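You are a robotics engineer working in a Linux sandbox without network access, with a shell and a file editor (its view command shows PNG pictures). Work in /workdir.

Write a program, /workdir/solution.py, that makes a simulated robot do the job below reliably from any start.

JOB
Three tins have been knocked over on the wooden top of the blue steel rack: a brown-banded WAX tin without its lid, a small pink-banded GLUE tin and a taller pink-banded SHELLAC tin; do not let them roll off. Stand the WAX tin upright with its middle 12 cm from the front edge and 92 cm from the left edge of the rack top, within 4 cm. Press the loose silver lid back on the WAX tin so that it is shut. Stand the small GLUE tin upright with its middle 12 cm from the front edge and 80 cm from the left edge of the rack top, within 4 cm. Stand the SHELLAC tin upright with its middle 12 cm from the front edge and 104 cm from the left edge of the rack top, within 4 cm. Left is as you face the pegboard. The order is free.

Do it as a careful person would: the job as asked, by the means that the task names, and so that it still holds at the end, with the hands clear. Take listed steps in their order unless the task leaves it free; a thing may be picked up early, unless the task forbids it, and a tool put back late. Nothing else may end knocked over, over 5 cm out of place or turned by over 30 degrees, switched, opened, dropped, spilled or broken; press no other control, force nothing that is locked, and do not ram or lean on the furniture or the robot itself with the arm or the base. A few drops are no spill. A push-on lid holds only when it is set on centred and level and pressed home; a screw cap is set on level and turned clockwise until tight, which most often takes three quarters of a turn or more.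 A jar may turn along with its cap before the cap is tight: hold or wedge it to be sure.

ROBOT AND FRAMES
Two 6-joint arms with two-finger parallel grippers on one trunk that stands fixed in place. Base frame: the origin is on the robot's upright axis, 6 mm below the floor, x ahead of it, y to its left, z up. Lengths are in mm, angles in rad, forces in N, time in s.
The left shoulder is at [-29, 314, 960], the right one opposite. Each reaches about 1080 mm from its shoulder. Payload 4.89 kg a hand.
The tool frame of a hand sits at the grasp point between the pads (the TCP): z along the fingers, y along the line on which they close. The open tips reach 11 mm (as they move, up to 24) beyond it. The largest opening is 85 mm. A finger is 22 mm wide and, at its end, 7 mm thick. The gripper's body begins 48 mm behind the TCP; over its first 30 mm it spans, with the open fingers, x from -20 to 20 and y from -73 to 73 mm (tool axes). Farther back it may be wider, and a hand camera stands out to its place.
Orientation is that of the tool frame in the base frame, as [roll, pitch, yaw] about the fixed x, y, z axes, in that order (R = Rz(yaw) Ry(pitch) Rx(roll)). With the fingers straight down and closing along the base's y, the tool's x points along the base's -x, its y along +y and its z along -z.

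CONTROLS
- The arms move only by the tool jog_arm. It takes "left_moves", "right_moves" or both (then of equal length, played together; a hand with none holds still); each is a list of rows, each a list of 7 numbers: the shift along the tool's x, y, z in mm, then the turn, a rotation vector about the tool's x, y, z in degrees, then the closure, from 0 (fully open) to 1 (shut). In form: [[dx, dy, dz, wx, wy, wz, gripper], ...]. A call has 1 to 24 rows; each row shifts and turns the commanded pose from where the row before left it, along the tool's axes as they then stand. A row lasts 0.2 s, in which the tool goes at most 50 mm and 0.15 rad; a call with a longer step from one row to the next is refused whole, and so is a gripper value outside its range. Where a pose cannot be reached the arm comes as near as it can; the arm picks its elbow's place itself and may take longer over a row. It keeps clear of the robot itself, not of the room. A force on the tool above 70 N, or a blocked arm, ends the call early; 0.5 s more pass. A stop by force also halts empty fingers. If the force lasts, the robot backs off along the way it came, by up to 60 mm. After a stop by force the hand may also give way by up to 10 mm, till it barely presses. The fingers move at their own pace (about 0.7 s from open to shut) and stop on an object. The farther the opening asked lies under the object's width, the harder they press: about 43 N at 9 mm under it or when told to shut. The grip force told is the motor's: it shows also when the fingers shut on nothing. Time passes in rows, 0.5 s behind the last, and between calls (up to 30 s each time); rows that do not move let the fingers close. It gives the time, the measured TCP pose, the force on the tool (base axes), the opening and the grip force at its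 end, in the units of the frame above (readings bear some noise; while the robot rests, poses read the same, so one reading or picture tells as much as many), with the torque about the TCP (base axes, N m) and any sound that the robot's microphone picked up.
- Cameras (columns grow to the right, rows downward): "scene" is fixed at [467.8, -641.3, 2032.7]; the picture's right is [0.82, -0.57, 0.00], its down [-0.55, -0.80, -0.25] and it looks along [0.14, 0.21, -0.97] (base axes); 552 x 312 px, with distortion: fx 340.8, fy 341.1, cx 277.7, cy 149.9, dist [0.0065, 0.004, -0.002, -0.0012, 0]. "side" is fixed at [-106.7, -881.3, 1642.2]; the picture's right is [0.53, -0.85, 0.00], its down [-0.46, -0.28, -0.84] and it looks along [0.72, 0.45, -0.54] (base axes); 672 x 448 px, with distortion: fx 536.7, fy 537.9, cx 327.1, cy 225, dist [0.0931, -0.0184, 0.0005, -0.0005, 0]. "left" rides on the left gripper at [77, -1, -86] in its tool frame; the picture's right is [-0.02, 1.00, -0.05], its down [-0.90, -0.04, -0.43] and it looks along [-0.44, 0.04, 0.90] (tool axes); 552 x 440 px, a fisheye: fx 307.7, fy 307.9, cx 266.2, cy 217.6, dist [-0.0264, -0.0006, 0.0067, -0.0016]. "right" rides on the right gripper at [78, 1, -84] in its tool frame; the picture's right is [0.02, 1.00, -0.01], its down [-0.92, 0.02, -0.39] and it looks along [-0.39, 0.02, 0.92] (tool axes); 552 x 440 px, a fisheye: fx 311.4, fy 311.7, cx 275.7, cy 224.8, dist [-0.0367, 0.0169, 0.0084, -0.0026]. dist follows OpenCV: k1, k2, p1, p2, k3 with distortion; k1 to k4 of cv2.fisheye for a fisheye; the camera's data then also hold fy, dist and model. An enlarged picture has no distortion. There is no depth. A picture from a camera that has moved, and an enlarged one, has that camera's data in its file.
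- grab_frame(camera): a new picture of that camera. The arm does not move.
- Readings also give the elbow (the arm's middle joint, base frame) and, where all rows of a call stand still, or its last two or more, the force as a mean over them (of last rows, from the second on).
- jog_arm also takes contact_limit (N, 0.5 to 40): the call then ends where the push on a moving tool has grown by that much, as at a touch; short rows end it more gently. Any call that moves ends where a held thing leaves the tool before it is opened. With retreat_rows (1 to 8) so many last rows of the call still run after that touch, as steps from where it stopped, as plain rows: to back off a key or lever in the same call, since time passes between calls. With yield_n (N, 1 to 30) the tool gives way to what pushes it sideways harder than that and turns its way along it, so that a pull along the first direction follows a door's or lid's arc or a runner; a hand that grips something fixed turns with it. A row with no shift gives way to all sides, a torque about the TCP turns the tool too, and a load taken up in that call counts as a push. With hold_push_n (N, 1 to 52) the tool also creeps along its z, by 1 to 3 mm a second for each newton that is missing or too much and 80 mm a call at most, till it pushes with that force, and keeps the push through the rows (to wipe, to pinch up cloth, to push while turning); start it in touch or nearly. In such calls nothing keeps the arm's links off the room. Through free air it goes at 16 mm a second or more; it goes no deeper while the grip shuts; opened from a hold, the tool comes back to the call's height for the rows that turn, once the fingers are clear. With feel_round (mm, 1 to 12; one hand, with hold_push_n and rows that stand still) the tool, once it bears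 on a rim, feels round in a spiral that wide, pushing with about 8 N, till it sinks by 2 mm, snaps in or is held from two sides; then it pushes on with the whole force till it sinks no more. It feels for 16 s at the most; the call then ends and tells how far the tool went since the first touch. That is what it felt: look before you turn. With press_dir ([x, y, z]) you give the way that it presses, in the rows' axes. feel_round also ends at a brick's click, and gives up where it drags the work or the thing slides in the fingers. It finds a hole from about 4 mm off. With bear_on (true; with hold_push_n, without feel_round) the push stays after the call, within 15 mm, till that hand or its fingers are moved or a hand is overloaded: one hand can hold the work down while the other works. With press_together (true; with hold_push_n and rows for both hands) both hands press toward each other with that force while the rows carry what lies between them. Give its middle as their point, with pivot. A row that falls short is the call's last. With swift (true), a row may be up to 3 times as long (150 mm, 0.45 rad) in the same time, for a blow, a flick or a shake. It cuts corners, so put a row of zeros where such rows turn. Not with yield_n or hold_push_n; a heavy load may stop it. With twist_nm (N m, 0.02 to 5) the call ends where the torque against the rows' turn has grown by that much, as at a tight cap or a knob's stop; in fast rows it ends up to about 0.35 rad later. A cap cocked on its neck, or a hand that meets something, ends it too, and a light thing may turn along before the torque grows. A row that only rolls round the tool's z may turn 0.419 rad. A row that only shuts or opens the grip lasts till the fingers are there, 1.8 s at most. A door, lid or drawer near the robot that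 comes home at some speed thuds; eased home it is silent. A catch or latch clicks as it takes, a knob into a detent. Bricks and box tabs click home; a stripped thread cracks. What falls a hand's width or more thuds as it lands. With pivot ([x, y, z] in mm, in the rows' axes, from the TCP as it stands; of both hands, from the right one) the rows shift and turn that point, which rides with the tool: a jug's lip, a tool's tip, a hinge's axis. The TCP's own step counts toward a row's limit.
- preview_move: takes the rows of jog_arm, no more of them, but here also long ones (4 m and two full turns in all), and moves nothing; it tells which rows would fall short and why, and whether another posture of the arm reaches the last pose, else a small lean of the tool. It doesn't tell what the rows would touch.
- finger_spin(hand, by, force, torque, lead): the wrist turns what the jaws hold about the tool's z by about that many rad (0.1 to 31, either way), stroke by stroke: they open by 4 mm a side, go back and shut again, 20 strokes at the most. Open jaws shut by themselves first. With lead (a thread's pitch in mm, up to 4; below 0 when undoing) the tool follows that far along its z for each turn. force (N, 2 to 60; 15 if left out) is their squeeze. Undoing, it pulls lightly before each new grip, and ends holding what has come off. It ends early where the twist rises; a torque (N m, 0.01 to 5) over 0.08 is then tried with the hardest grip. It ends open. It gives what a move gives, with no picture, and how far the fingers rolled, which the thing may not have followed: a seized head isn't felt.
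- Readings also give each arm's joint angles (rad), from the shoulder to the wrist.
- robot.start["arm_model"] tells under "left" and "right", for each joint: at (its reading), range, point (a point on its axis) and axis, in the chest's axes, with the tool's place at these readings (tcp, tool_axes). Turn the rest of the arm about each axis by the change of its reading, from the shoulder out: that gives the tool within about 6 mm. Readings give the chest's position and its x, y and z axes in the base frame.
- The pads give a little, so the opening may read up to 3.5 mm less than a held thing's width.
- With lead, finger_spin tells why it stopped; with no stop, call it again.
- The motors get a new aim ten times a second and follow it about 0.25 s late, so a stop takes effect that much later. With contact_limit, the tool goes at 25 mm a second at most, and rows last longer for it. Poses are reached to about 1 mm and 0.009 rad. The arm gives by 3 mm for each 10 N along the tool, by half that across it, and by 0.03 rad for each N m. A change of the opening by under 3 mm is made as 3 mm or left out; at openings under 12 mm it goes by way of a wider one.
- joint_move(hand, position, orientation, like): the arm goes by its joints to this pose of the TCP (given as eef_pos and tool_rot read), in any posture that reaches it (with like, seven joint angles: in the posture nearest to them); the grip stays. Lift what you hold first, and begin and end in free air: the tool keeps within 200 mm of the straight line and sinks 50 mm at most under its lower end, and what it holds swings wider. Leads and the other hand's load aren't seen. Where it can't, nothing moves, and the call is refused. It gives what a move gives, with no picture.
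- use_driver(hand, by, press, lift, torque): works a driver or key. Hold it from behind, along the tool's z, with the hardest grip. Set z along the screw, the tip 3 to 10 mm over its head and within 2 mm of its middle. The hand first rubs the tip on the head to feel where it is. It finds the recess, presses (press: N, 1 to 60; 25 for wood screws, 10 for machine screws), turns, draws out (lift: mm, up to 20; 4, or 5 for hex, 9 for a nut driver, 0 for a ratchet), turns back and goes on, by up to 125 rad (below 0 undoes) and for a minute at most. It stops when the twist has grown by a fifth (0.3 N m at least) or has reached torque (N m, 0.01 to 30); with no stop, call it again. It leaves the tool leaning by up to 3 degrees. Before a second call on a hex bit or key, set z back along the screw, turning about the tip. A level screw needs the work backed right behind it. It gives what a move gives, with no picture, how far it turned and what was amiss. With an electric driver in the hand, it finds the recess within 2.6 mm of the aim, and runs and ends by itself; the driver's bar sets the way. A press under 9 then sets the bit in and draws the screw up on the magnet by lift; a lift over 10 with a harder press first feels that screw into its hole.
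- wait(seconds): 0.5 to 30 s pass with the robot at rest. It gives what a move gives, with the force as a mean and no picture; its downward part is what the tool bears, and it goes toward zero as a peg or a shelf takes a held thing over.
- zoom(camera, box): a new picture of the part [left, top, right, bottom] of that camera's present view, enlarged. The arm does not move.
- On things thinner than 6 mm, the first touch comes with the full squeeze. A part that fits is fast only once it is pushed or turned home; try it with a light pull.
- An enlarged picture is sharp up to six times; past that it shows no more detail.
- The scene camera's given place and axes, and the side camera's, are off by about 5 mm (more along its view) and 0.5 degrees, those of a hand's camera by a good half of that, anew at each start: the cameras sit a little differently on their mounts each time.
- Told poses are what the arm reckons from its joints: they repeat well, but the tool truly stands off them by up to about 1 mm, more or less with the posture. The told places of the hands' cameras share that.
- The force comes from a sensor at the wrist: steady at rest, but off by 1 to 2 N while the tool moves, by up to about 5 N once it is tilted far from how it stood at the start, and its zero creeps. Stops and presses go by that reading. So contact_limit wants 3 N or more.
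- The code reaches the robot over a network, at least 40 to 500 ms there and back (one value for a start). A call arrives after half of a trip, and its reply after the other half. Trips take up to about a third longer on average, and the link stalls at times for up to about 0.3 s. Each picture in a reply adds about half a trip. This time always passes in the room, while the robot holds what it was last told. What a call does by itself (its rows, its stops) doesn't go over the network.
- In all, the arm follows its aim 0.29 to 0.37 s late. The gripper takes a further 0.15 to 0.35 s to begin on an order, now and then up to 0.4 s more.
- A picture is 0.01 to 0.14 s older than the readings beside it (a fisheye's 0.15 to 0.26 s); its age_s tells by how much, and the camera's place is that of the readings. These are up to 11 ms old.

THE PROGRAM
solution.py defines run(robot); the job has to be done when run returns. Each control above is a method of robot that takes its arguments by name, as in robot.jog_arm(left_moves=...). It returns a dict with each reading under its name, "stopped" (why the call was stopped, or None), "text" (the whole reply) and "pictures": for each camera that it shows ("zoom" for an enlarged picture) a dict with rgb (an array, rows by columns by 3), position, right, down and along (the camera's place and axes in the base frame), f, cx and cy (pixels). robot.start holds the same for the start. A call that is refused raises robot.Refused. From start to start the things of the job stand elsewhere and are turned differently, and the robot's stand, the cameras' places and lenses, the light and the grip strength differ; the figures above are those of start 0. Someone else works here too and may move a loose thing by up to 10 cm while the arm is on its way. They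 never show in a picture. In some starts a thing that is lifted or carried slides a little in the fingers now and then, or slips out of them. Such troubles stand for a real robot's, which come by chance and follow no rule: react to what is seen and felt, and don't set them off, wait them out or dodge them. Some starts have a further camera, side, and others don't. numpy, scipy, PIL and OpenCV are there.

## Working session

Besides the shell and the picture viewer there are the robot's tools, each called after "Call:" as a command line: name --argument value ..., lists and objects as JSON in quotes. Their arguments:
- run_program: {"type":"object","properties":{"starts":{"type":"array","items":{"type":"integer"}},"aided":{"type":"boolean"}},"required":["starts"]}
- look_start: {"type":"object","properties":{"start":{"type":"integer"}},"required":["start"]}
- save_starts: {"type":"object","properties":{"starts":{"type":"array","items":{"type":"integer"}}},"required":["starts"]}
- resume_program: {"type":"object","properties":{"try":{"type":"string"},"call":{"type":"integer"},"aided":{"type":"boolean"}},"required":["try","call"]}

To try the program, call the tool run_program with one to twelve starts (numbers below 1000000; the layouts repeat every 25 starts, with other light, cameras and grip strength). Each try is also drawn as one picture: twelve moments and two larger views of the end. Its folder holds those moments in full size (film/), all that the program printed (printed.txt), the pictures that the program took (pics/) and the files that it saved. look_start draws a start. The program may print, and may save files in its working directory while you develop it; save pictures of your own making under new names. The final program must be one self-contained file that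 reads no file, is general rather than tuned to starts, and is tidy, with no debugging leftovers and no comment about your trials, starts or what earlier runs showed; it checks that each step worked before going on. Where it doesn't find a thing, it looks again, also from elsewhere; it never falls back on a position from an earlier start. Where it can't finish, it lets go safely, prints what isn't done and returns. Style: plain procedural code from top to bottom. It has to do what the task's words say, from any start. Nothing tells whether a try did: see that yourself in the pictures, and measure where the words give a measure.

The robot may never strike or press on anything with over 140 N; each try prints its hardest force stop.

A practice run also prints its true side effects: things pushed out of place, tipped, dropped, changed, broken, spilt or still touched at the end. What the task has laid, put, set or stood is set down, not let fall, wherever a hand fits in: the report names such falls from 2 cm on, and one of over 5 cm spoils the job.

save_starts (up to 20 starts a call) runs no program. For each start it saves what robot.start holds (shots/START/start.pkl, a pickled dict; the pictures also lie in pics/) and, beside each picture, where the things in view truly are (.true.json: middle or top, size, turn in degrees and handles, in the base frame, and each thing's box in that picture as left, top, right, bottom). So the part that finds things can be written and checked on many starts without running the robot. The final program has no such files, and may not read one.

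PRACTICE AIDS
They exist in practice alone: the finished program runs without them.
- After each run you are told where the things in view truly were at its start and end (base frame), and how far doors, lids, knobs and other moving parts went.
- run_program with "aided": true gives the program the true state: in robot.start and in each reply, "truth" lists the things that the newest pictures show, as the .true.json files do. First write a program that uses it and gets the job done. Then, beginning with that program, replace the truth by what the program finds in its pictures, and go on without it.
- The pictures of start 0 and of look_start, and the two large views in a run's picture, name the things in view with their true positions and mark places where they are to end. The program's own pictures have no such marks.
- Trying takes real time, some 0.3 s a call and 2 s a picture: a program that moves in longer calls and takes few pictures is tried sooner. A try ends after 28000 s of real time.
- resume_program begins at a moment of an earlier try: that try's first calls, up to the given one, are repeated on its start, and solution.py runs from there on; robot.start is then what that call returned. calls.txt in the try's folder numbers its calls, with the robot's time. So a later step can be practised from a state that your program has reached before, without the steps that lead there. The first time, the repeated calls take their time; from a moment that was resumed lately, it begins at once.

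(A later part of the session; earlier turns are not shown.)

```bash
cd /workdir && ls && wc -l src/*.py && cat src/10_head.py src/20_geom.py src/30_coll.py
```

```text
build.py
data
dbg_plan.py
dev
ds.py
geo.py
lib.py
mkcache.py
pics
runs
rv.py
shots
solution.py
src
start0
t_box.py
t_close.py
t_find.py
t_plan.py
t_rack.py
tr.py
   55 src/10_head.py
  129 src/20_geom.py
   98 src/30_coll.py
  114 src/40_move.py
  130 src/50_cam.py
  180 src/60_fit.py
  282 src/70_find.py
   72 src/75_look.py
  184 src/80_plan.py
  208 src/90_act.py
 1452 total
"""Stand three tins on their places on the rack top and press the lid onto the WAX tin.

Lengths are in mm. Poses are 4 x 4 matrices. Unless a name says otherwise they are given in the
rack frame: origin at the top's front left corner, x along the front edge, y toward the
pegboard, z up. The dict `job` carries the robot, its latest readings and all that was seen.
"""
import itertools

import cv2
import numpy as np
from scipy import ndimage
from scipy.optimize import least_squares
from scipy.spatial.transform import Rotation

HANDS = ("left", "right")
X, Y, Z = np.eye(3)

# The arms: foot of the right one in the base frame (the left is its mirror image) and links.
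ARM_FOOT = np.array([60.0, -420.0, 960.0])
UPPER_ARM, FOREARM, WRIST_ASIDE, WRIST_LINK, TOOL_LENGTH = 425.0, 392.0, 134.0, 100.0, 242.0
JOINT_LOW = np.array([-2.2, -1.3, 0.12, -1.1, 0.3, -2.98])
JOINT_HIGH = np.array([2.2, 1.9, 2.7, 4.1, 2.84, 2.98])
FULL_OPENING = 85.0

# Where the hand waits before a grip, how high things are carried, how low the pads go beside the lid.
STAND_OFF, CARRY_HEIGHT, PAD_OVER_TOP, LID_HOVER = 75.0, 35.0, 5.0, 20.0

# The furniture: the rack top, and the shelves that overhang its back.
RACK_LENGTH, RACK_DEPTH = 1690.0, 360.0
SHELF_FRONT, SHELF_UNDERSIDE = 230.0, 185.0
RACK_HEIGHT_ABOUT = 815.0

# The tins: radius, height of the body, height of the lid and colour of the band.
TINS = {"wax": (33.5, 120.5, 19.0, "brown"), "glue": (30.7, 73.0, 12.0, "pink"), "shellac": (33.7, 108.0, 17.5, "pink")}
LID_RADIUS, LID_HEIGHT = 34.1, 19.0
CARTON_HALVES = ((85.0, 68.0, 38.0), (115.0, 92.0, 53.0))
GOALS = {"glue": (800.0, 120.0), "wax": (920.0, 120.0), "shellac": (1040.0, 120.0)}

# From where to where a hand camera looks to see the whole top.
SURVEY = (((150, -150, 420), (150, 100, 0)), ((480, -110, 420), (600, 130, 30)),
          ((700, 40, 470), (720, 120, 30)), ((880, -130, 400), (820, 130, 30)),
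          ((1080, 30, 450), (1150, 120, 0)), ((1300, -110, 400), (1280, 130, 0)))

# The share of a thing's outline that has to lie on edges in the pictures.
GOOD_MATCH = 0.53

# Mean and spread of lightness, red over green and green over blue, as logs relative to the wood.
MATERIALS = {"wood": ((0.05, 0.0, 0.0), (0.4, 0.037, 0.052)),
             "metal": ((-0.2, -0.09, -0.2), (0.25, 0.05, 0.065)),
             "paper": ((0.25, -0.09, -0.19), (0.25, 0.05, 0.06)),
             "pink": ((0.0, 0.26, -0.29), (0.35, 0.11, 0.09)),
             "brown": ((-0.75, 0.14, -0.04), (0.26, 0.065, 0.11)),
             "carton": ((-0.1, 0.09, 0.13), (0.35, 0.05, 0.06)),
             "yellow": ((-0.3, 0.1, 0.8), (0.4, 0.1, 0.18)),
             "blue": ((0.0, -0.23, -0.38), (0.35, 0.06, 0.08))}


# ---------------------------------------------------------------- geometry

def unit(v):
    return v / (np.linalg.norm(v, axis=-1, keepdims=True) + 1e-12)


def dot(a, b):
    return (a * b).sum(-1)


def turn(axis, angle):
    """Rotation matrices about an axis, one for each angle."""
    vectors = np.asarray(angle, float)[..., None] * axis
    return Rotation.from_rotvec(vectors.reshape(-1, 3)).as_matrix().reshape(vectors.shape + (3,))


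def make_pose(rotation, position):
    rotation, position = np.asarray(rotation, float), np.asarray(position, float)
    pose = np.zeros(np.broadcast_shapes(rotation.shape[:-2], position.shape[:-1]) + (4, 4))
    pose[..., :3, :3], pose[..., :3, 3], pose[..., 3, 3] = rotation, position, 1
    return pose


def shift(offset):
    return make_pose(np.eye(3), offset)


def inverse(pose):
    back = np.swapaxes(pose[..., :3, :3], -1, -2)
    return make_pose(back, -(back @ pose[..., :3, 3:])[..., 0])


def transform(pose, points):
    return points @ np.swapaxes(pose[..., :3, :3], -1, -2) + pose[..., None, :3, 3]


def frame(z_axis, x_hint):
    """The rotation with this z axis whose x axis is nearest to the hint."""
    z_axis = unit(z_axis)
    y_axis = unit(np.cross(z_axis, x_hint))
    return np.stack([np.cross(y_axis, z_axis), y_axis, z_axis + 0 * y_axis], -1)


def pose_step(start, end):
    """Shift and rotation vector from one pose to another, in the axes of the first."""
    step = inverse(start) @ end
    return step[:3, 3], Rotation.from_matrix(step[:3, :3]).as_rotvec()


def straight(start, end, stride, swing=0.12):
    """Poses after `start` on the straight way to `end`, at most stride mm and swing rad apart."""
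    offset, spin = pose_step(start, end)
    count = int(max(np.linalg.norm(offset) / stride, np.linalg.norm(spin) / swing)) + 1
    share = np.arange(1, count + 1) / count
    return start @ make_pose(turn(spin, share), share[:, None] * offset)


def grid(*axes):
    return np.stack(np.meshgrid(*axes, indexing="ij"), -1).reshape(-1, len(axes)).astype(float)


def climb(score, start, spread, rounds=8, count=120):
    """Improve parameters by sampling ever more closely round the best ones."""
    random = np.random.default_rng(0)
    best, spread = np.array(start, float), np.array(spread, float)
    for _ in range(rounds):
        tries = best + spread * random.normal(size=(count, len(best)))
        elite = tries[np.argsort(-score(tries))[:count // 10]]
        best, spread = elite.mean(0), 0.4 * spread + 0.6 * elite.std(0)
    return best, score(best[None])[0]


# ---------------------------------------------------------------- arm kinematics

def mirror(hand):
    return np.diag([1.0, -1.0 if hand == "left" else 1.0, 1.0, 1.0])


def arm_plane(yaw):
    """Directions along and across the upright plane in which an arm bends."""
    zero = np.zeros_like(yaw)
    return (np.stack([np.cos(yaw), np.sin(yaw), zero], -1),
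            np.stack([-np.sin(yaw), np.cos(yaw), zero], -1))


def solve_joints(job, hand, poses):
    """Joint angles for tool poses, and whether they are well within the joints' ranges."""
    tool = mirror(hand) @ job["rack"] @ poses @ mirror(hand)
    tool_x, tool_z = tool[..., :3, 0], tool[..., :3, 2]
    wrist = tool[..., :3, 3] - TOOL_LENGTH * tool_z - ARM_FOOT
    radius = np.maximum(np.hypot(wrist[..., 0], wrist[..., 1]), WRIST_ASIDE)
    yaw = np.arctan2(wrist[..., 1], wrist[..., 0]) - np.arcsin(WRIST_ASIDE / radius)
    along, across = arm_plane(yaw)
    link = unit(np.cross(tool_z, across))
    fore_end = wrist - WRIST_LINK * link
    out, up = dot(fore_end, along), fore_end[..., 2]
    cosine = (out ** 2 + up ** 2 - UPPER_ARM ** 2 - FOREARM ** 2) / (2 * UPPER_ARM * FOREARM)
    elbow = np.arccos(np.clip(cosine, -1, 1))
    shoulder = np.arctan2(out, up) - np.arctan2(FOREARM * np.sin(elbow),
                                                UPPER_ARM + FOREARM * np.cos(elbow))
    pitch = shoulder + elbow + np.arctan2(link[..., 2], dot(link, along))
    pitch = (pitch + 1.5) % (2 * np.pi) - 1.5
    bend = np.arccos(np.clip(dot(tool_z, across), -1, 1))
    roll = np.arctan2(dot(tool_x, np.cross(link, tool_z)), -dot(tool_x, link))
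    joints = np.stack([yaw, shoulder, elbow, pitch, bend, roll], -1)
    return joints, ((joints > JOINT_LOW) & (joints < JOINT_HIGH)).all(-1) & (radius > 190)


def arm_links(job, hand, joints):
    """Tool poses for joint angles, and the links as (one end, other end, radius, ball count)."""
    yaw, shoulder, elbow, pitch, bend, roll = (joints[..., i, None] for i in range(6))
    along, across = arm_plane(yaw[..., 0])
    knee = ARM_FOOT + UPPER_ARM * (np.sin(shoulder) * along + np.cos(shoulder) * Z)
    fore_end = knee + FOREARM * (np.sin(shoulder + elbow) * along + np.cos(shoulder + elbow) * Z)
    link = np.cos(shoulder + elbow - pitch) * along - np.sin(shoulder + elbow - pitch) * Z
    corner = fore_end + WRIST_ASIDE * across
    tool_z = np.cos(bend) * across + np.sin(bend) * np.cross(across, link)
    tool_x = np.sin(roll) * np.cross(link, tool_z) - np.cos(roll) * link
    tool = make_pose(frame(tool_z, tool_x), corner + WRIST_LINK * link + TOOL_LENGTH * tool_z)
    links = [(ARM_FOOT + 138 * across, knee + 138 * across, 66, 6),
             (knee + 7 * across, fore_end + 7 * across, 52, 9),
             (fore_end - 20 * across, corner, 48, 4),
             (corner - 25 * link, corner + 60 * link, 48, 3)]
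    to_rack = inverse(job["rack"]) @ mirror(hand)
    centres = np.concatenate([np.linspace(a, b, n, axis=-2) for a, b, _, n in links], -2)
    radii = np.concatenate([np.full(n, float(r)) for _, _, r, n in links])
    return to_rack @ tool @ mirror(hand), transform(to_rack, centres), radii


# ---------------------------------------------------------------- clearance

def cylinder(pose, radius, height, margin=0.0):
    """A cylinder; its rings are the edges that run round it, as height, radius and step in tone."""
    rings = [(z, radius, np.zeros(3)) for z in (-height / 2, height / 2)]
    return {"pose": pose, "half": np.array([radius, height / 2]), "margin": margin, "rings": rings}


def box(pose, low, high, margin=0.0):
    low, high = np.array(low, float), np.array(high, float)
    return {"pose": pose @ shift((low + high) / 2), "half": (high - low) / 2, "margin": margin}


def distance_to(solid, points):
    """Signed distance of points from a cylinder or a box."""
    back = solid["pose"][:3, :3].T
    spans = np.abs(back @ points.reshape(-1, 3).T - back @ solid["pose"][:3, 3:])
    if len(solid["half"]) == 2:
        spans = np.array([np.sqrt(spans[0] ** 2 + spans[1] ** 2), spans[2]])
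    over = spans - solid["half"][:, None]
    return (np.sqrt((np.maximum(over, 0) ** 2).sum(0)) + np.minimum(over.max(0), 0)).reshape(points.shape[:-1])


def tip_reach(opening):
    return np.interp(opening, [0, 42, 68, FULL_OPENING], [24, 22, 17, 11])


def hand_balls(opening):
    """The hand as balls in the tool frame, in rows of x, y, z and radius."""
    gap, tip = opening / 2, tip_reach(opening)
    finger = [(7.5, gap + 3.5, tip - 3.5, 3.5), (2.5, gap + 3.5, tip - 3.5, 3.5),
              (4.5, gap + 7, tip - 12, 7), (4.5, gap + 7, tip - 22, 7), (4.5, gap + 7, tip - 33, 7),
              (10, gap + 10, tip - 47, 10), (6, gap + 23, tip - 52, 9),
              (6, gap / 2 + 41, tip / 2 - 67, 9), (6, 59, -83, 9),
              (13, gap * 0.6 + 10, tip * 0.6 - 58, 7), (8, 14, -61, 13), (20, 20, -108, 11)]
    balls = [(sx * x, sy * y, z, r) for x, y, z, r in finger for sx in (-1, 1) for sy in (-1, 1)]
    body = [(0, 22, -83, 21), (-41, 6, -95, 17), (-41, 6, -110, 17), (80, 6, -99, 25)]
    balls += [(x, sy * y, z, r) for x, y, z, r in body for sy in (-1, 1)]
    balls += [(0, 0, -68, 20), (52, 0, -116, 12), (0, 0, -258, 48)]
    balls += [(0, 0, z, 40) for z in (-130, -155, -180, -205, -230)]
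    return np.array(balls, float)


def furniture():
    """The rack top first; then what lies below it, the pegboard and the shelves."""
    rack, end = np.eye(4), RACK_LENGTH
    return [box(rack, [0, -3, -900], [end, RACK_DEPTH, 0]),
            box(rack, [-600, -900, -900], [end + 600, 0, -90]),
            box(rack, [-600, RACK_DEPTH, -900], [end + 600, 900, 1500], 10),
            box(rack, [-200, SHELF_FRONT, SHELF_UNDERSIDE], [end + 200, 900, 1500], 8),
            box(rack, [-200, SHELF_FRONT, 450], [end + 200, 900, 1500], 30)]


def clearance(job, hand, poses, opening, solids):
    """For each tool pose, the least distance of hand and arm from the solids and the robot.

    Poses that are out of reach count as -100. The joint angles come second.
    """
    joints, reachable = solve_joints(job, hand, poses)
    gaps = np.full(reachable.shape, -100.0)
    if not reachable.any():
        return gaps, joints
    _, arm, arm_radii = arm_links(job, hand, joints[reachable])
    balls = hand_balls(opening)
    centres = np.concatenate([transform(poses[reachable], balls[:, :3]), arm], -2)
    radii = np.concatenate([balls[:, 3], arm_radii + 8])
    gap = np.full(len(centres), 100.0)
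    for solid in solids:
        gap = np.minimum(gap, (distance_to(solid, centres) - radii).min(-1) - solid["margin"])
    coarse = (radii > 24) | (np.arange(len(radii)) < 2)
    centres, radii = centres[:, coarse], np.maximum(radii[coarse], 25)
    base = inverse(job["rack"])
    for solid in (box(base, [-110, -540, 0], [170, 540, 800]), box(base, [-85, -30, 0], [-20, 30, 1900])):
        gap = np.minimum(gap, (distance_to(solid, centres) - radii).min(-1) - 15)
    other = other_hand(hand)
    other_tool, other_arm, _ = arm_links(job, other, joints_now(job, other))
    other_hand_line = transform(other_tool, np.outer([-20, -90, -170, -250], Z))
    for point in np.concatenate([other_arm[::2], other_hand_line]):
        gap = np.minimum(gap, (np.linalg.norm(centres - point, axis=-1) - radii).min(-1) - 95)
    gaps[reachable] = gap
    return gaps, joints


def path_clearance(job, hand, poses, opening, solids):
    """The clearances along a path; they count as -100 where the arm would have to flip."""
    gaps, joints = clearance(job, hand, poses, opening, solids)
    gaps[1:][np.abs(np.diff(joints, axis=0)).max(-1) > 0.6] = -100
    return gaps


def others_than(job, name):
    return [solid for key, solid in job["things"].items() if key != name]


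def surroundings(job, without=None):
    return furniture() + others_than(job, without)
```

```bash
cd /workdir && cat src/40_move.py src/75_look.py
```

```text
# ---------------------------------------------------------------- moving

def other_hand(hand):
    return HANDS[hand == "left"]


def tool_now(job, hand):
    state = job["state"]
    rotation = Rotation.from_euler("xyz", state[hand + "_tool_rot"]).as_matrix()
    return inverse(job["rack"]) @ make_pose(rotation, state[hand + "_eef_pos"])


def joints_now(job, hand):
    return solve_joints(job, hand, tool_now(job, hand))[0]


def opening_now(job, hand):
    return job["state"][hand + "_opening"]


def jog(job, hand, rows, **options):
    """Play rows of shifts and turns with the present grip; tell whether all of them ran."""
    closure = float(np.clip(1 - job["opening"][hand] / FULL_OPENING, 0, 1))
    rows = [[float(value) for value in row] + [closure] for row in rows]
    for first in range(0, len(rows), 24):
        job["state"] = job["robot"].jog_arm(**{hand + "_moves": rows[first:first + 24]}, **options)
        job["heard"] += job["state"].get("heard") or ""
        if job["state"]["stopped"]:
            return False
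    return True


def follow(job, hand, poses, stride=40.0, swing=0.13, **options):
    """Move the tool through the poses, by at most stride mm and swing rad a row."""
    poses = np.array([tool_now(job, hand), *poses])
    steps = [pose_step(a, b) for a, b in zip(poses, poses[1:])]
    effort = [max(np.linalg.norm(d) / stride, np.linalg.norm(w) / swing, 1e-6) for d, w in steps]
    clock = np.concatenate([[0], np.cumsum(effort)])
    pace = np.concatenate([[0.5], np.ones(int(clock[-1])), [0.5]])
    rows, last = [], poses[0]
    for moment in np.cumsum(pace) * clock[-1] / pace.sum():
        leg = min(np.searchsorted(clock, moment), len(steps)) - 1
        share = (moment - clock[leg]) / effort[leg]
        pose = poses[leg] @ make_pose(turn(steps[leg][1], share), share * steps[leg][0])
        offset, spin = pose_step(last, pose)
        rows.append([*offset, *np.degrees(spin)])
        last = pose
    return jog(job, hand, rows, **options)


def move_exactly(job, hand, pose, stride=20.0, within=1.5):
    """Move straight to a pose and take out the error that remains."""
    for _ in range(3):
        if not follow(job, hand, [pose], stride):
            return False
        error = np.linalg.norm(pose_step(tool_now(job, hand), pose)[0])
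        if error < within:
            break
    return error < 4


def set_grip(job, hand, opening):
    job["opening"][hand] = opening
    jog(job, hand, np.zeros((3, 6)))


def joint_line(job, hand, start, end):
    count = int(np.abs(end - start).max() / 0.04) + 2
    return arm_links(job, hand, np.linspace(start, end, count))[0]


def free_path(job, hand, goal):
    """Tool poses that take the empty hand to the goal clear of everything, or None."""
    solids, opening = surroundings(job), job["opening"][hand]
    ends = np.array([tool_now(job, hand), goal])
    end_gaps, (start, end) = clearance(job, hand, ends, opening, solids)

    def clear(poses):
        away = np.linalg.norm(poses[:, None, :3, 3] - ends[:, :3, 3], axis=-1)
        needed = np.minimum(35, (end_gaps - 3 + 0.1 * away).min(-1))
        return (clearance(job, hand, poses, opening, solids)[0] >= needed).all()

    random = np.random.default_rng(0)
    for attempt in range(200):
        stops = [start, end]
        if attempt:
            backed = shift(random.uniform([-120, -180, 20], [40, 0, 200], (2, 3))) @ ends
            stops[1:1] = np.clip(solve_joints(job, hand, backed)[0], JOINT_LOW + 0.05, JOINT_HIGH - 0.05)
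        if attempt > 30:
            middle = (stops[1] + stops[2]) / 2 + random.normal(0, 0.3, 6)
            stops.insert(2, np.clip(middle, JOINT_LOW + 0.05, JOINT_HIGH - 0.05))
        poses = np.concatenate([joint_line(job, hand, a, b) for a, b in zip(stops, stops[1:])])
        if clear(poses):
            return poses
    return None


def travel(job, hand, goal):
    poses = free_path(job, hand, goal)
    if poses is None or not follow(job, hand, poses):
        return False
    return np.linalg.norm(pose_step(tool_now(job, hand), goal)[0]) < 10


def rest_pose(job, hand):
    """High above the arm's own side of the trunk, with the fingers down."""
    return inverse(job["rack"]) @ mirror(hand) @ make_pose(frame(-Z, -X), [350, -330, 1290]) @ mirror(hand)


def park(job, hand):
    goal = rest_pose(job, hand)
    return np.linalg.norm(pose_step(tool_now(job, hand), goal)[0]) < 20 or travel(job, hand, goal)


# ---------------------------------------------------------------- looking round

def find_rack(job):
    """Set the rack frame roughly; where the rack doesn't show, tip the hands and look again."""
    robot = job["robot"]
    pictures = robot.start["pictures"]
    for _ in range(3):
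        views = [make_view(job, pictures[hand], hand) for hand in HANDS] + [make_view(job, pictures["scene"])]
        edge = find_front_edge(views)
        if edge is not None:
            move_rack(job, views, edge)
            move_rack(job, views, shift(find_left_end(views, np.arange(-1600.0, 400.0, 8.0)) * X))
            return True
        for hand in HANDS:
            jog(job, hand, [[0, 0, -10, 0, 7, 0]] * 3)
        pictures = {camera: robot.grab_frame(camera=camera)["pictures"][camera] for camera in (*HANDS, "scene")}
    return False


def survey(job):
    """Look over the whole top, each time from somewhat other places, and find all things anew."""
    unseen = {"unseen": box(np.eye(4), [0, 0, 0], [RACK_LENGTH, RACK_DEPTH, 230])}
    job["things"] = job["things"] or unseen
    if not all([park(job, hand) for hand in reversed(HANDS)]):
        return False
    job["things"], views = unseen, []
    aside = (0, 70, -70)[job["surveys"] % 3] * X
    job["surveys"] += 1
    for eye, target in np.array(SURVEY, float):
        nearer = min(HANDS, key=lambda side: np.linalg.norm(transform(job["rack"], eye[None]) - mirror(side)[:3, :3] @ ARM_FOOT))
        hand = "left" if eye[0] < 600 else "right" if eye[0] > 800 else nearer
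        park(job, other_hand(hand))
        pose, cost = viewing_pose(job, hand, eye + aside, target)
        if cost < np.inf and travel(job, hand, pose):
            views.append(take_view(job, hand))
    if not views:
        return False
    if job["rack match"] < GOOD_MATCH:
        job["rack match"] = refine_rack(job, views)
    job["things"] = find_things(views, job["shut"])
    return job["rack match"] >= GOOD_MATCH


def confirm(job, view, name):
    """Fit a thing anew to one close view; tell whether it is still about where it was."""
    known = job["things"][name]
    seen = refit([view], known, others_than(job, name), 3)
    if seen["match"] < GOOD_MATCH or np.linalg.norm((seen["pose"] - known["pose"])[:3, 3]) > 12:
        return False
    job["things"][name] = seen
    return True


def look_in_hand(job, view, move):
    """Find how the held thing now sits in the fingers; tell whether it showed clearly."""
    hand, name = move["hand"], move["name"]
    solid, view = job["things"][name], dict(view, pose=job["mount"][hand])
    held = inverse(move["hold"])
    sinking = tool_now(job, hand)[2, :3] * [-1, 0, -1]
    best = {"match": 0.0}
    for slide, swing in itertools.product((0, 10, 20), (0, -0.25, 0.25, -0.5, 0.5)):
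        guess = dict(solid, pose=make_pose(turn(Y, swing), slide * sinking) @ held)
        seen = fit_edges([view], guess, cylinder_outline, [10, 2, 10, 0, 0.2, 0, 0, 0], [], (5, 4, 3, 2, 1.5))
        best = max(best, seen, key=lambda fit: fit["match"])
        if best["match"] > 0.75:
            break
    if best["match"] > GOOD_MATCH:
        move["hold"] = inverse(best["pose"])
    solid["pose"] = tool_now(job, hand) @ inverse(move["hold"])
    return best["match"] > GOOD_MATCH
```

```bash
cd /workdir && cat src/80_plan.py
```

```text
# ---------------------------------------------------------------- planning a move

def ways_to_hold(name, solid):
    """Tool poses, in a thing's own frame, that grip it across its axis; and what each costs."""
    radius, half = solid["half"]
    tip, own = tip_reach(2 * radius), dict(solid, pose=np.eye(4))
    palm = np.vstack([hand_balls(2 * radius), hand_balls(FULL_OPENING)])
    palm = palm[palm[:, 2] < -42]
    axis = np.outer(np.arange(-half, half), Z)
    holds, costs = [], []
    for degrees, side in itertools.product(range(0, 181, 15), (1, -1)):
        lean = np.radians(degrees)
        rotation = turn(Y, -lean) @ frame(-Z, side * X)
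        if name == "lid":
            if degrees <= 45:
                pad_end = (PAD_OVER_TOP - half + 11 * np.sin(lean)) * Z + 8 * np.sin(lean) * X
                holds.append(make_pose(rotation, pad_end) @ shift(-tip * Z))
                costs.append(2.0 * degrees)
            continue
        for level in np.arange(half - 12, 11 - half, -8):
            for back in (0, 4, 8):
                hold = make_pose(rotation, level * Z) @ shift(-back * Z)
                if (distance_to(own, transform(hold, palm[:, :3])) - palm[:, 3]).min() > 4:
                    x, _, z = transform(inverse(hold), axis).T
                    touched = axis[(np.abs(x) < 11) & (z < tip) & (z > tip - 37), 2]
                    on_body = touched < solid["lid_from"] - 3
                    if on_body.sum() >= 12:
                        holds.append(hold)
                        costs.append(3 * max(0, 22 - on_body.sum()) + 12 * (~on_body).sum()
                                     + 0.5 * abs(touched.mean() - 5) + 2.5 * back)
                    break
    return np.array(holds), np.array(costs)


def backed_off(poses, distance=STAND_OFF):
    return poses @ shift(-np.multiply.outer(distance, Z))


def access_cost(job, hand, name, poses):
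    """What it costs to reach straight in to each pose that grips a thing, and the opening for it."""
    width, solids = 2 * job["things"][name]["half"][0], surroundings(job, name)
    slant = np.abs(poses[:, 2, 1])
    best, openings = np.full(len(poses), np.inf), np.zeros(len(poses))
    for opening, extra in ((FULL_OPENING, 0), (width + 9, 30)):
        gaps, strain = np.full(len(poses), 100.0), np.zeros(len(poses))
        gaps[(best < 40) | (slant > 0.55) | (poses[:, 2, 2] > 0.1)] = -100
        for distance in np.array([0, 1, 0.2, 0.45, 0.7]) * STAND_OFF:
            left = gaps > 0
            gap, joints = clearance(job, hand, backed_off(poses[left], distance), opening, solids)
            gaps[left] = np.minimum(gaps[left], gap)
            spare = np.minimum(joints - JOINT_LOW, JOINT_HIGH - joints)
            strain[left] = np.maximum(strain[left], np.maximum(0, 0.35 - spare).sum(-1))
        cost = np.where(gaps > 0, 500 / (np.clip(gaps, 0, 25) + 2) + 120 * strain + extra, np.inf)
        openings[cost < best] = opening
        best = np.minimum(best, cost)
    return best + 250 * slant ** 2, openings


def thing_gaps(solid, poses, solids):
    """How far a cylinder in each of the poses is from each of the solids."""
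    radius, half = solid["half"]
    angles, levels = grid(np.arange(24) * np.pi / 12, np.linspace(-half, half, int(half / 9) + 2)).T
    points = transform(poses, radius * arm_plane(angles)[0] + np.outer(levels, Z))
    return np.stack([distance_to(other, points).min(-1) - other["margin"] for other in solids], -1)


def carry_path(job, hand, name, hold, start, end, attempts=60):
    """Poses of a held thing from where it is to just above where it goes, low over the top; or None."""
    solid, solids = job["things"][name], surroundings(job, name)
    ends, width = np.array([start, end]), 2 * solid["half"][0]
    end_gaps = np.column_stack([thing_gaps(solid, ends, solids),
                                clearance(job, hand, ends @ hold, width, solids)[0]])
    offset, spin = pose_step(start, end)
    random, best, lowest = np.random.default_rng(0), None, np.inf
    for attempt in range(attempts):
        freedom = attempt / attempts
        shares = np.sort(random.uniform(0, 1, 2))
        turns = np.sort(np.clip(shares + freedom * random.normal(0, 0.5, 2), 0, 1))
        between = start @ make_pose(turn(spin, turns), np.outer(shares, offset))
        between[:, :3, 3] += CARRY_HEIGHT * Z + freedom * random.uniform([-50, -110, -20], [50, 70, 190], (2, 3))
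        lifted = shift(CARRY_HEIGHT * Z + freedom * random.uniform([-30, -30, 0], [30, 15, 90])) @ start
        stops = [start, lifted, *between, shift(CARRY_HEIGHT * Z) @ end]
        path = np.concatenate([straight(a, b, 10) for a, b in zip(stops, stops[1:])])
        away = np.linalg.norm(path[:, None, :3, 3] - ends[:, :3, 3], axis=-1)
        needed = np.minimum(16, (end_gaps - 1.5 + 0.12 * np.maximum(away[..., None] - 40, 0)).min(1))
        gaps = thing_gaps(solid, path, solids)
        cost = (1 + gaps[:, 0] / 50 + np.maximum(0, 70 - path[:, 1, 3]) / 15).sum()
        if cost < lowest and (gaps >= needed[:, :-1]).all():
            if (path_clearance(job, hand, path @ hold, width, solids) >= np.maximum(needed[:, -1], -8)).all():
                best, lowest = path, cost
    return best


def spun(poses, count):
    """Each pose at so many turns about its own axis."""
    return (poses[:, None] @ make_pose(turn(Z, np.arange(count) * 2 * np.pi / count), np.zeros(3))).reshape(-1, 4, 4)


def plan_move(job, name, targets, target_costs):
    """The cheapest way for one hand to take a thing to one of the target poses, or None."""
    if len(targets) == 0:
        return None
    solid = job["things"][name]
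    holds, hold_costs = ways_to_hold(name, solid)
    starts, ends = spun(solid["pose"][None], 36), spun(targets, 18)
    grips = starts @ holds[:, None]
    picks = []
    for hand in HANDS:
        costs, openings = np.reshape(access_cost(job, hand, name, grips.reshape(-1, 4, 4)), (2, len(holds), -1))
        for failed in job["failed grips"]:
            costs += 150 * (np.abs((grips - failed) / [0.4, 0.4, 0.4, 25]).max((2, 3)) < 1)
        picks += zip(costs + hold_costs[:, None], openings, holds, [hand] * len(holds))
    options, lowest = [], 1e4
    for pick_costs, pick_openings, hold, hand in sorted(picks, key=lambda pick: pick[0].min()):
        if pick_costs.min() + target_costs.min() > lowest + 10:
            break
        put_costs, put_openings = access_cost(job, hand, name, ends @ hold)
        pick_joints, put_joints = (solve_joints(job, hand, poses @ hold)[0] for poses in (starts, ends))
        total = (pick_costs[:, None] + put_costs + np.repeat(target_costs, 18)
                 + 8 * np.linalg.norm(pick_joints[:, None] - put_joints, axis=-1))
        i, k = np.unravel_index(total.argmin(), total.shape)
        if total[i, k] < lowest - 5 and len(options) < 15:
            options.append({"cost": np.inf, "name": name, "hand": hand, "hold": hold, "start": starts[i],
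                            "end": ends[k], "openings": (pick_openings[i], put_openings[k])})
            if carry_path(job, hand, name, hold, starts[i], ends[k]) is not None:
                options[-1]["cost"] = lowest = total[i, k]
    return next((move for move in options if move["cost"] == lowest), None)


def room_at(job, name, poses):
    """How much room a thing would have beside it at each pose on the top."""
    return thing_gaps(job["things"][name], poses, surroundings(job, name)[1:]).min(-1)


def is_placed(job, name):
    solid = job["things"].get(name)
    return (solid is not None and is_upright(solid) and underside(solid) < 12
            and np.linalg.norm(solid["pose"][:2, 3] - GOALS[name]) < 30)


def hindrance(job, name, poses):
    """How much a thing at each pose would be in the way of the tins that are still to be moved."""
    cost = np.zeros(len(poses))
    for other in GOALS:
        if other != name and other in job["things"] and not is_placed(job, other):
            for spot, reach in ((GOALS[other], 85), (job["things"][other]["pose"][:2, 3], 140)):
                cost += 7 * np.maximum(0, reach - np.linalg.norm(poses[:, :2, 3] - spot, axis=-1))
    return cost


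def plan_to_goal(job, name):
    """Plan to put the lid on its tin, or a tin on its place (a little beside it, if need be)."""
    if name == "lid":
        return plan_move(job, name, lid_seat(job)[None], np.zeros(1)) if is_placed(job, "wax") else None
    offsets = np.vstack([np.zeros(3), 20 * arm_plane(np.arange(6) * np.pi / 3)[0]])
    targets = shift([*GOALS[name], job["things"][name]["half"][1]] + offsets)
    room = room_at(job, name, targets)
    costs = 3 * np.linalg.norm(offsets, axis=-1) + 6 * np.maximum(0, 18 - room) + hindrance(job, name, targets[:1])
    return plan_move(job, name, targets[room > 5], costs[room > 5])


def plan_to_ease(job, name):
    """Plan to put a thing where it is easier to take, or less in the way."""
    def awkwardness(poses):
        away = np.linalg.norm(poses[:, :2, 3] - GOALS.get(name, GOALS["wax"]), axis=-1)
        stance = 100 * (1 - poses[:, 2, 2]) + 80 * np.maximum(poses[:, 1, 2], -0.6)
        return 0.3 * away + stance + 2 * np.maximum(0, poses[:, 1, 3] - 130) + hindrance(job, name, poses)

    solid = job["things"][name]
    headings = [] if name == "lid" else np.arange(12) * np.pi / 6
    stances = [(0, 0)] + [(heading, np.pi / 2) for heading in headings]
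    spots = grid(np.arange(680, 1260, 30), (75, 125))
    targets = resting_poses(solid, np.array([(*spot, *stance, 0) for stance in stances for spot in spots]))
    costs = np.where(room_at(job, name, targets) > 22, awkwardness(targets), np.inf)
    rank = costs.reshape(len(stances), -1).argsort().argsort().ravel()
    better = (costs < awkwardness(solid["pose"][None]) - 20) & (rank < np.where(targets[:, 2, 2] > 0.5, 8, 2))
    return plan_move(job, name, targets[better], costs[better] + 100)


def lid_seat(job):
    wax = job["things"]["wax"]
    return shift(wax["pose"][:3, 3] + (wax["half"][1] + LID_HEIGHT / 2) * Z)
```

```bash
cd /workdir && cat src/90_act.py; cat dev/rec.py
```

```text
# ---------------------------------------------------------------- handling

def is_holding(job, move):
    return -14 < opening_now(job, move["hand"]) - 2 * job["things"][move["name"]]["half"][0] < 3


def pick_up(job, move):
    """Go to a thing, looking twice on the way whether it is still there, and grip it."""
    hand, name = move["hand"], move["name"]
    job["things"][name]["pose"] = move["start"]
    park(job, other_hand(hand))
    set_grip(job, hand, FULL_OPENING)
    path = free_path(job, hand, backed_off(move["start"] @ move["hold"]))
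    if path is None:
        job["failed grips"].append(move["start"] @ move["hold"])
        return False
    near = (np.linalg.norm(path[:, :3, 3] - path[-1, :3, 3], axis=-1) < 80) & (path[:, :3, 2] @ path[-1, :3, 2] > 0.95)
    for leg in (path[:near.argmax() + 1], path[near.argmax():]):
        if not follow(job, hand, leg, 30):
            return False
        view = take_view(job, hand)
        shows = in_sight(view, move["start"][None, :3, 3], others_than(job, name))[0]
        if (shows or (leg[-1] == path[-1]).all()) and not confirm(job, view, name):
            return False
    grip = job["things"][name]["pose"] @ move["hold"]
    set_grip(job, hand, move["openings"][0])
    if move_exactly(job, hand, backed_off(grip)) and follow(job, hand, [grip], 4, contact_limit=5):
        set_grip(job, hand, 0)
        if is_holding(job, move):
            return True
    job["failed grips"].append(grip)
    let_go(job, hand, move["openings"][0])
    return False


def let_go(job, hand, opening):
    set_grip(job, hand, opening)
    follow(job, hand, [backed_off(tool_now(job, hand))], 12)
    set_grip(job, hand, FULL_OPENING)


def lower(job, hand, depth):
    """Go down until something bears the hand or its load, twice at the same height."""
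    bottom = shift(-depth * Z) @ tool_now(job, hand)
    for _ in range(6):
        height = tool_now(job, hand)[2, 3]
        if follow(job, hand, [bottom], 2, contact_limit=4):
            return False
        if height - tool_now(job, hand)[2, 3] < 2:
            break
    return True


def carry(job, move):
    """Take the held thing to just above its end pose, making up for any slide in the fingers."""
    hand, name = move["hand"], move["name"]
    for _ in range(4):
        hold = move["hold"]
        now = tool_now(job, hand) @ inverse(hold)
        ends = spun(move["end"][None], 36)
        costs = access_cost(job, hand, name, ends @ hold)[0] + 60 * (1 - ends[:, :3, 0] @ move["end"][:3, 0])
        move["end"] = ends[costs.argmin()]
        path = carry_path(job, hand, name, hold, now, move["end"])
        if path is None or not follow(job, hand, path @ hold, 20, 0.08) or not is_holding(job, move):
            return False
        look_in_hand(job, take_view(job, hand), move)
        slide, swing = pose_step(inverse(hold), inverse(move["hold"]))
        if np.linalg.norm(slide[:2]) < 8 and np.linalg.norm(swing) < 0.07:
            break
    return True


def put_down(job, move):
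    """Lower the held thing until it rests and let go of it; tell whether it stands as it was put."""
    hand, name = move["hand"], move["name"]
    solid = job["things"][name]
    solid["pose"] = tool_now(job, hand) @ inverse(move["hold"])
    rests = is_holding(job, move) and lower(job, hand, underside(solid) + 10)
    solid["pose"] = tool_now(job, hand) @ inverse(move["hold"])
    solid["pose"][:3, :3] = move["end"][:3, :3]
    let_go(job, hand, move["openings"][1])
    return rests and confirm(job, take_view(job, hand), name)


def centre_lid(job, move):
    """Bring the held lid level and centred just above the tin's rim, going by both in one picture."""
    hand = move["hand"]
    for _ in range(5):
        view = take_view(job, hand)
        if not look_in_hand(job, view, move) or not confirm(job, view, "wax"):
            return False
        lid = job["things"]["lid"]["pose"]
        aim = make_pose(frame(Z, lid[:3, 0]), lid_seat(job)[:3, 3] + LID_HOVER * Z)
        if np.linalg.norm((aim - lid)[:3, 3] * [1, 1, 0.2]) < 0.8 and lid[2, 2] > np.cos(0.025):
            break
        if not follow(job, hand, [aim @ move["hold"]], 6, 0.04):
            return False
    return is_holding(job, move)


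def press_down(job, hand, force):
    """Press straight down. The arm gives twice as much along the tool as across it."""
    way = unit(-tool_now(job, hand)[2, :3] * [0.5, 0.5, 1])
    jog(job, hand, np.zeros((10, 6)), hold_push_n=force, press_dir=way.tolist())
    return "snap" in job["heard"] or "click" in job["heard"]


def press_with_fingertips(job, move):
    """Let go of the lid and press on its middle with the shut fingers."""
    hand = move["hand"]
    tool = tool_now(job, hand)
    fingertips = tip_reach(0) * Z - np.clip(40 * tool[2, 0], -10, 10) * X
    above = make_pose(tool[:3, :3], lid_seat(job)[:3, 3] + (LID_HEIGHT / 2 + 15) * Z) @ shift(-fingertips)
    set_grip(job, hand, FULL_OPENING)
    if not move_exactly(job, hand, above, 10):
        return False
    set_grip(job, hand, 0)
    return lower(job, hand, 25) and press_down(job, hand, 52)


def put_lid_on(job, move):
    """Set the held lid on the WAX tin and press it until it snaps home."""
    hand = move["hand"]
    job["heard"] = ""
    if not centre_lid(job, move) or not lower(job, hand, LID_HOVER + 8):
        move["end"] = move["start"]
        if is_holding(job, move):
            carry(job, move)
        put_down(job, move)
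        return False
    job["shut"] = press_down(job, hand, 22)
    press_down(job, hand, 2)
    job["shut"] = job["shut"] or press_with_fingertips(job, move)
    if job["opening"][hand] == 0 and not is_holding(job, move):
        press_down(job, hand, 2)
        follow(job, hand, [shift(15 * Z) @ tool_now(job, hand)], 6)
    let_go(job, hand, FULL_OPENING)
    job["things"]["lid"]["pose"] = lid_seat(job)
    if job["shut"]:
        pose = shift(LID_HEIGHT / 2 * Z) @ job["things"]["wax"]["pose"]
        job["things"]["wax"] = dict(appearance("wax", True)[0], pose=pose)
        del job["things"]["lid"]
    return job["shut"] and confirm(job, take_view(job, hand), "wax")


def make_move(job, move):
    """Carry out a planned move; tell whether it went as planned."""
    if not pick_up(job, move):
        return False
    if not carry(job, move):
        put_down(job, move)
        return False
    onto_tin = move["name"] == "lid" and move["end"][2, 3] > LID_HEIGHT
    return put_lid_on(job, move) if onto_tin else put_down(job, move)


# ---------------------------------------------------------------- the job

def left_to_do(job):
    return [name for name in GOALS if not is_placed(job, name)] + ([] if job["shut"] else ["lid"])


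def next_move(job):
    """The easiest move that brings the job on, or None."""
    def cheapest(moves):
        return min(filter(None, moves), key=lambda move: move["cost"], default=None)

    waiting = [name for name in left_to_do(job) if name in job["things"]]
    direct = {name: plan_to_goal(job, name) for name in waiting}
    move = cheapest(direct.values())
    if move is None or move["cost"] > 250:
        move = cheapest([move] + [plan_to_ease(job, name) for name in waiting if name != "lid" and not direct[name]])
    if move is None and waiting:
        others = [name for name in job["things"] if name == "lid" or name in TINS and name not in waiting]
        move = cheapest([plan_to_ease(job, name) for name in others])
    return move


def work(job):
    """Survey the top and move things until a fresh survey shows the job done."""
    idle = 0
    while idle < 3 and job["surveys"] < 12:
        idle += 1
        if not survey(job):
            continue
        if not left_to_do(job):
            return
        for _ in range(8):
            move = next_move(job)
            if move:
                idle = 0
            if not move or not make_move(job, move):
                break


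def run(robot):
    job = {"robot": robot, "state": robot.start, "rack": np.eye(4), "rack match": 0.0, "things": {},
           "opening": dict.fromkeys(HANDS, FULL_OPENING), "heard": "", "shut": False, "surveys": 0,
           "failed grips": []}
    job["mount"] = {hand: find_mount(job, hand, robot.start["pictures"][hand]) for hand in HANDS}
    if find_rack(job):
        work(job)
        for hand in HANDS:
            park(job, hand)
    for name in left_to_do(job):
        print("Not done:", "the WAX tin is not shut." if name == "lid" else f"the {name.upper()} tin is not on its place.")
import pickle, time
np.set_printoptions(suppress=True,precision=1,linewidth=200)
LOG=open('log.txt','w'); REC={'surveys':[],'confirm':[],'inhand':[],'fails':[]}; G={'truth':[],'job':None,'n':0}
def log(*a): print(f"[{G['job']['state']['t'] if G['job'] else 0:.0f}s #{G['n']}]",*a,file=LOG,flush=True)
class Spy:
    def __init__(s,r): s.r=r; s.start=r.start; s.Refused=r.Refused
    def __getattr__(s,n):
        def f(**k):
            o=getattr(s.r,n)(**k); G['n']+=1
            if n=='grab_frame': G['truth']=o.get('truth',[])
            if o.get('heard'): log('  HEARD',n,o['heard'])
            h='left' if 'left_moves' in k else 'right'
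            if o.get('stopped') and 'as much as was asked' not in o['stopped']: log('  STOPPED',o['stopped'][:150],o[h+'_opening'])
            if 'hold_push_n' in k: log('  press',k['hold_push_n'],o[h+'_wrist_force'],o[h+'_eef_pos'],o[h+'_opening'])
            return o
        return f
def true_c(job,name):
    T={t['name']:t for t in G['truth'] if 'centre' in t}; k='wax tin lid' if name=='lid' else name+' tin'
    if k not in T: return None
    return transform(inverse(job['rack']),np.array([T[k]['centre']],float))[0],T[k]['tilt']
def err(job,name):
    t=true_c(job,name); s=job['things'].get(name)
    if t is None or s is None: return ''
    c=s['pose'][:3,3]-(0 if name=='lid' else (s['half'][1]-TINS[name][1]/2))*s['pose'][:3,2]
    return f"err {c-t[0]} tilt {np.degrees(np.arccos(min(1,s['pose'][2,2]))):.1f}/{t[1]}"
def slim(v):
    o={k:x for k,x in v.items() if k not in('tone','is','free')}; o['free']=v['free']>0.5; return o
def copyjob(job): return pickle.loads(pickle.dumps({k:({a:b for a,b in v.items() if a not in('pictures',)} if k=='state' else v) for k,v in job.items() if k!='robot'}))
def where(s): return f"{np.int32(s['pose'][:3,3])}"+('' if s['pose'][2,2]>.9 else f"L{np.degrees(np.arctan2(s['pose'][1,2],s['pose'][0,2])):.0f}" if s['pose'][2,2]>-.9 else 'INV')
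def wrap(name,after=None,before=None):
    f=globals()[name]
    def g(*a,**k):
        b=before(*a) if before else None
        r=f(*a,**k)
        if after: after(r,b,*a)
        return r
    globals()[name]=g
wrap('find_rack',before=lambda job:G.update(job=job))
wrap('take_view',lambda r,b,job,h:r.update(truth=G['truth'],hand=h,n=G['n']))
wrap('fit_edges',lambda r,b,*a:G.update(match=r['match'],fits=G.get('fits',0)+1,best=max(G.get('best',0),r['match'])))
def _ft(r,b,views,lidded):
    REC['surveys'].append(dict(views=[slim(v) for v in views],job=copyjob(G['job']),things=pickle.loads(pickle.dumps(r))))
    log('SURVEY',' '.join(f"{n[:4]}{where(s)}{s['match']:.2f}" if 'candle' not in n else 'c' for n,s in r.items()),f"rack {G['job']['rack match']:.2f}")
wrap('find_things',_ft)
def _cf(r,b,job,view,name):
    REC['confirm'].append(dict(view=slim(view),job=b,name=name,ok=r))
    log('  confirm',name,r,f"{G['match']:.2f}",'moved',(job['things'][name]['pose']-b['things'][name]['pose'])[:3,3],err(job,name))
wrap('confirm',_cf,lambda job,v,n:copyjob(job))
def _ih(r,b,job,view,move):
    REC['inhand'].append(dict(view=slim(view),job=b[0],move=b[1],ok=r)); d,w=pose_step(inverse(b[1]['hold']),inverse(move['hold']))
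    log('  in hand',move['name'],r,f"{G['best']:.2f} x{G['fits']}",d,f'{np.degrees(np.linalg.norm(w)):.1f}°',err(job,move['name']))
wrap('look_in_hand',_ih,lambda job,v,m:(G.update(fits=0,best=0),(copyjob(job),dict(m)))[1])
def _mm0(job,m):
    H=m['hold']; log('MOVE',m['name'],m['hand'],f"cost {m['cost']:.0f} lean {np.degrees(np.arccos(-H[2,2])):.0f} z{H[2,3]:.0f}",m['openings'][0],where({'pose':m['start']}),'->',where({'pose':m['end']})); return copyjob(job)
def _mm(r,b,job,m):
    log('  =>',r); G.setdefault('sum',[]).append(m['name'][0]+m['hand'][0].upper()+('' if r else '!'))
wrap('make_move',_mm,_mm0)
def _nm(r,b,job):
    if r is None and left_to_do(job): log('NO PLAN',left_to_do(job)); REC['fails'].append(copyjob(job)); G.setdefault('sum',[]).append('noplan')
wrap('next_move',_nm)
for _n in ('pick_up','carry','lower','centre_lid','park','travel','move_exactly','press_with_fingertips'):
    wrap(_n,(lambda n:lambda r,b,*a:None if r else log('  FAILED',n))(_n))
wrap('lower',lambda r,b,job,h,d:log('  lowered',f'{b-tool_now(job,h)[2,3]:.1f} of {d:.1f}',opening_now(job,h)),lambda job,h,d:tool_now(job,h)[2,3])
wrap('set_grip',lambda r,b,job,h,o:log('  shut',opening_now(job,h),job['state'][h+'_finger_force'],job['state'][h+'_wrist_force']) if o==0 else None)
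_run=run
def run(robot):
    REC['start']=robot.start
    try: _run(Spy(robot))
    finally:
        pickle.dump(REC,open('rec.pkl','wb')); print(' '.join(G.get('sum',[])),'surveys',len(REC['surveys']))
```

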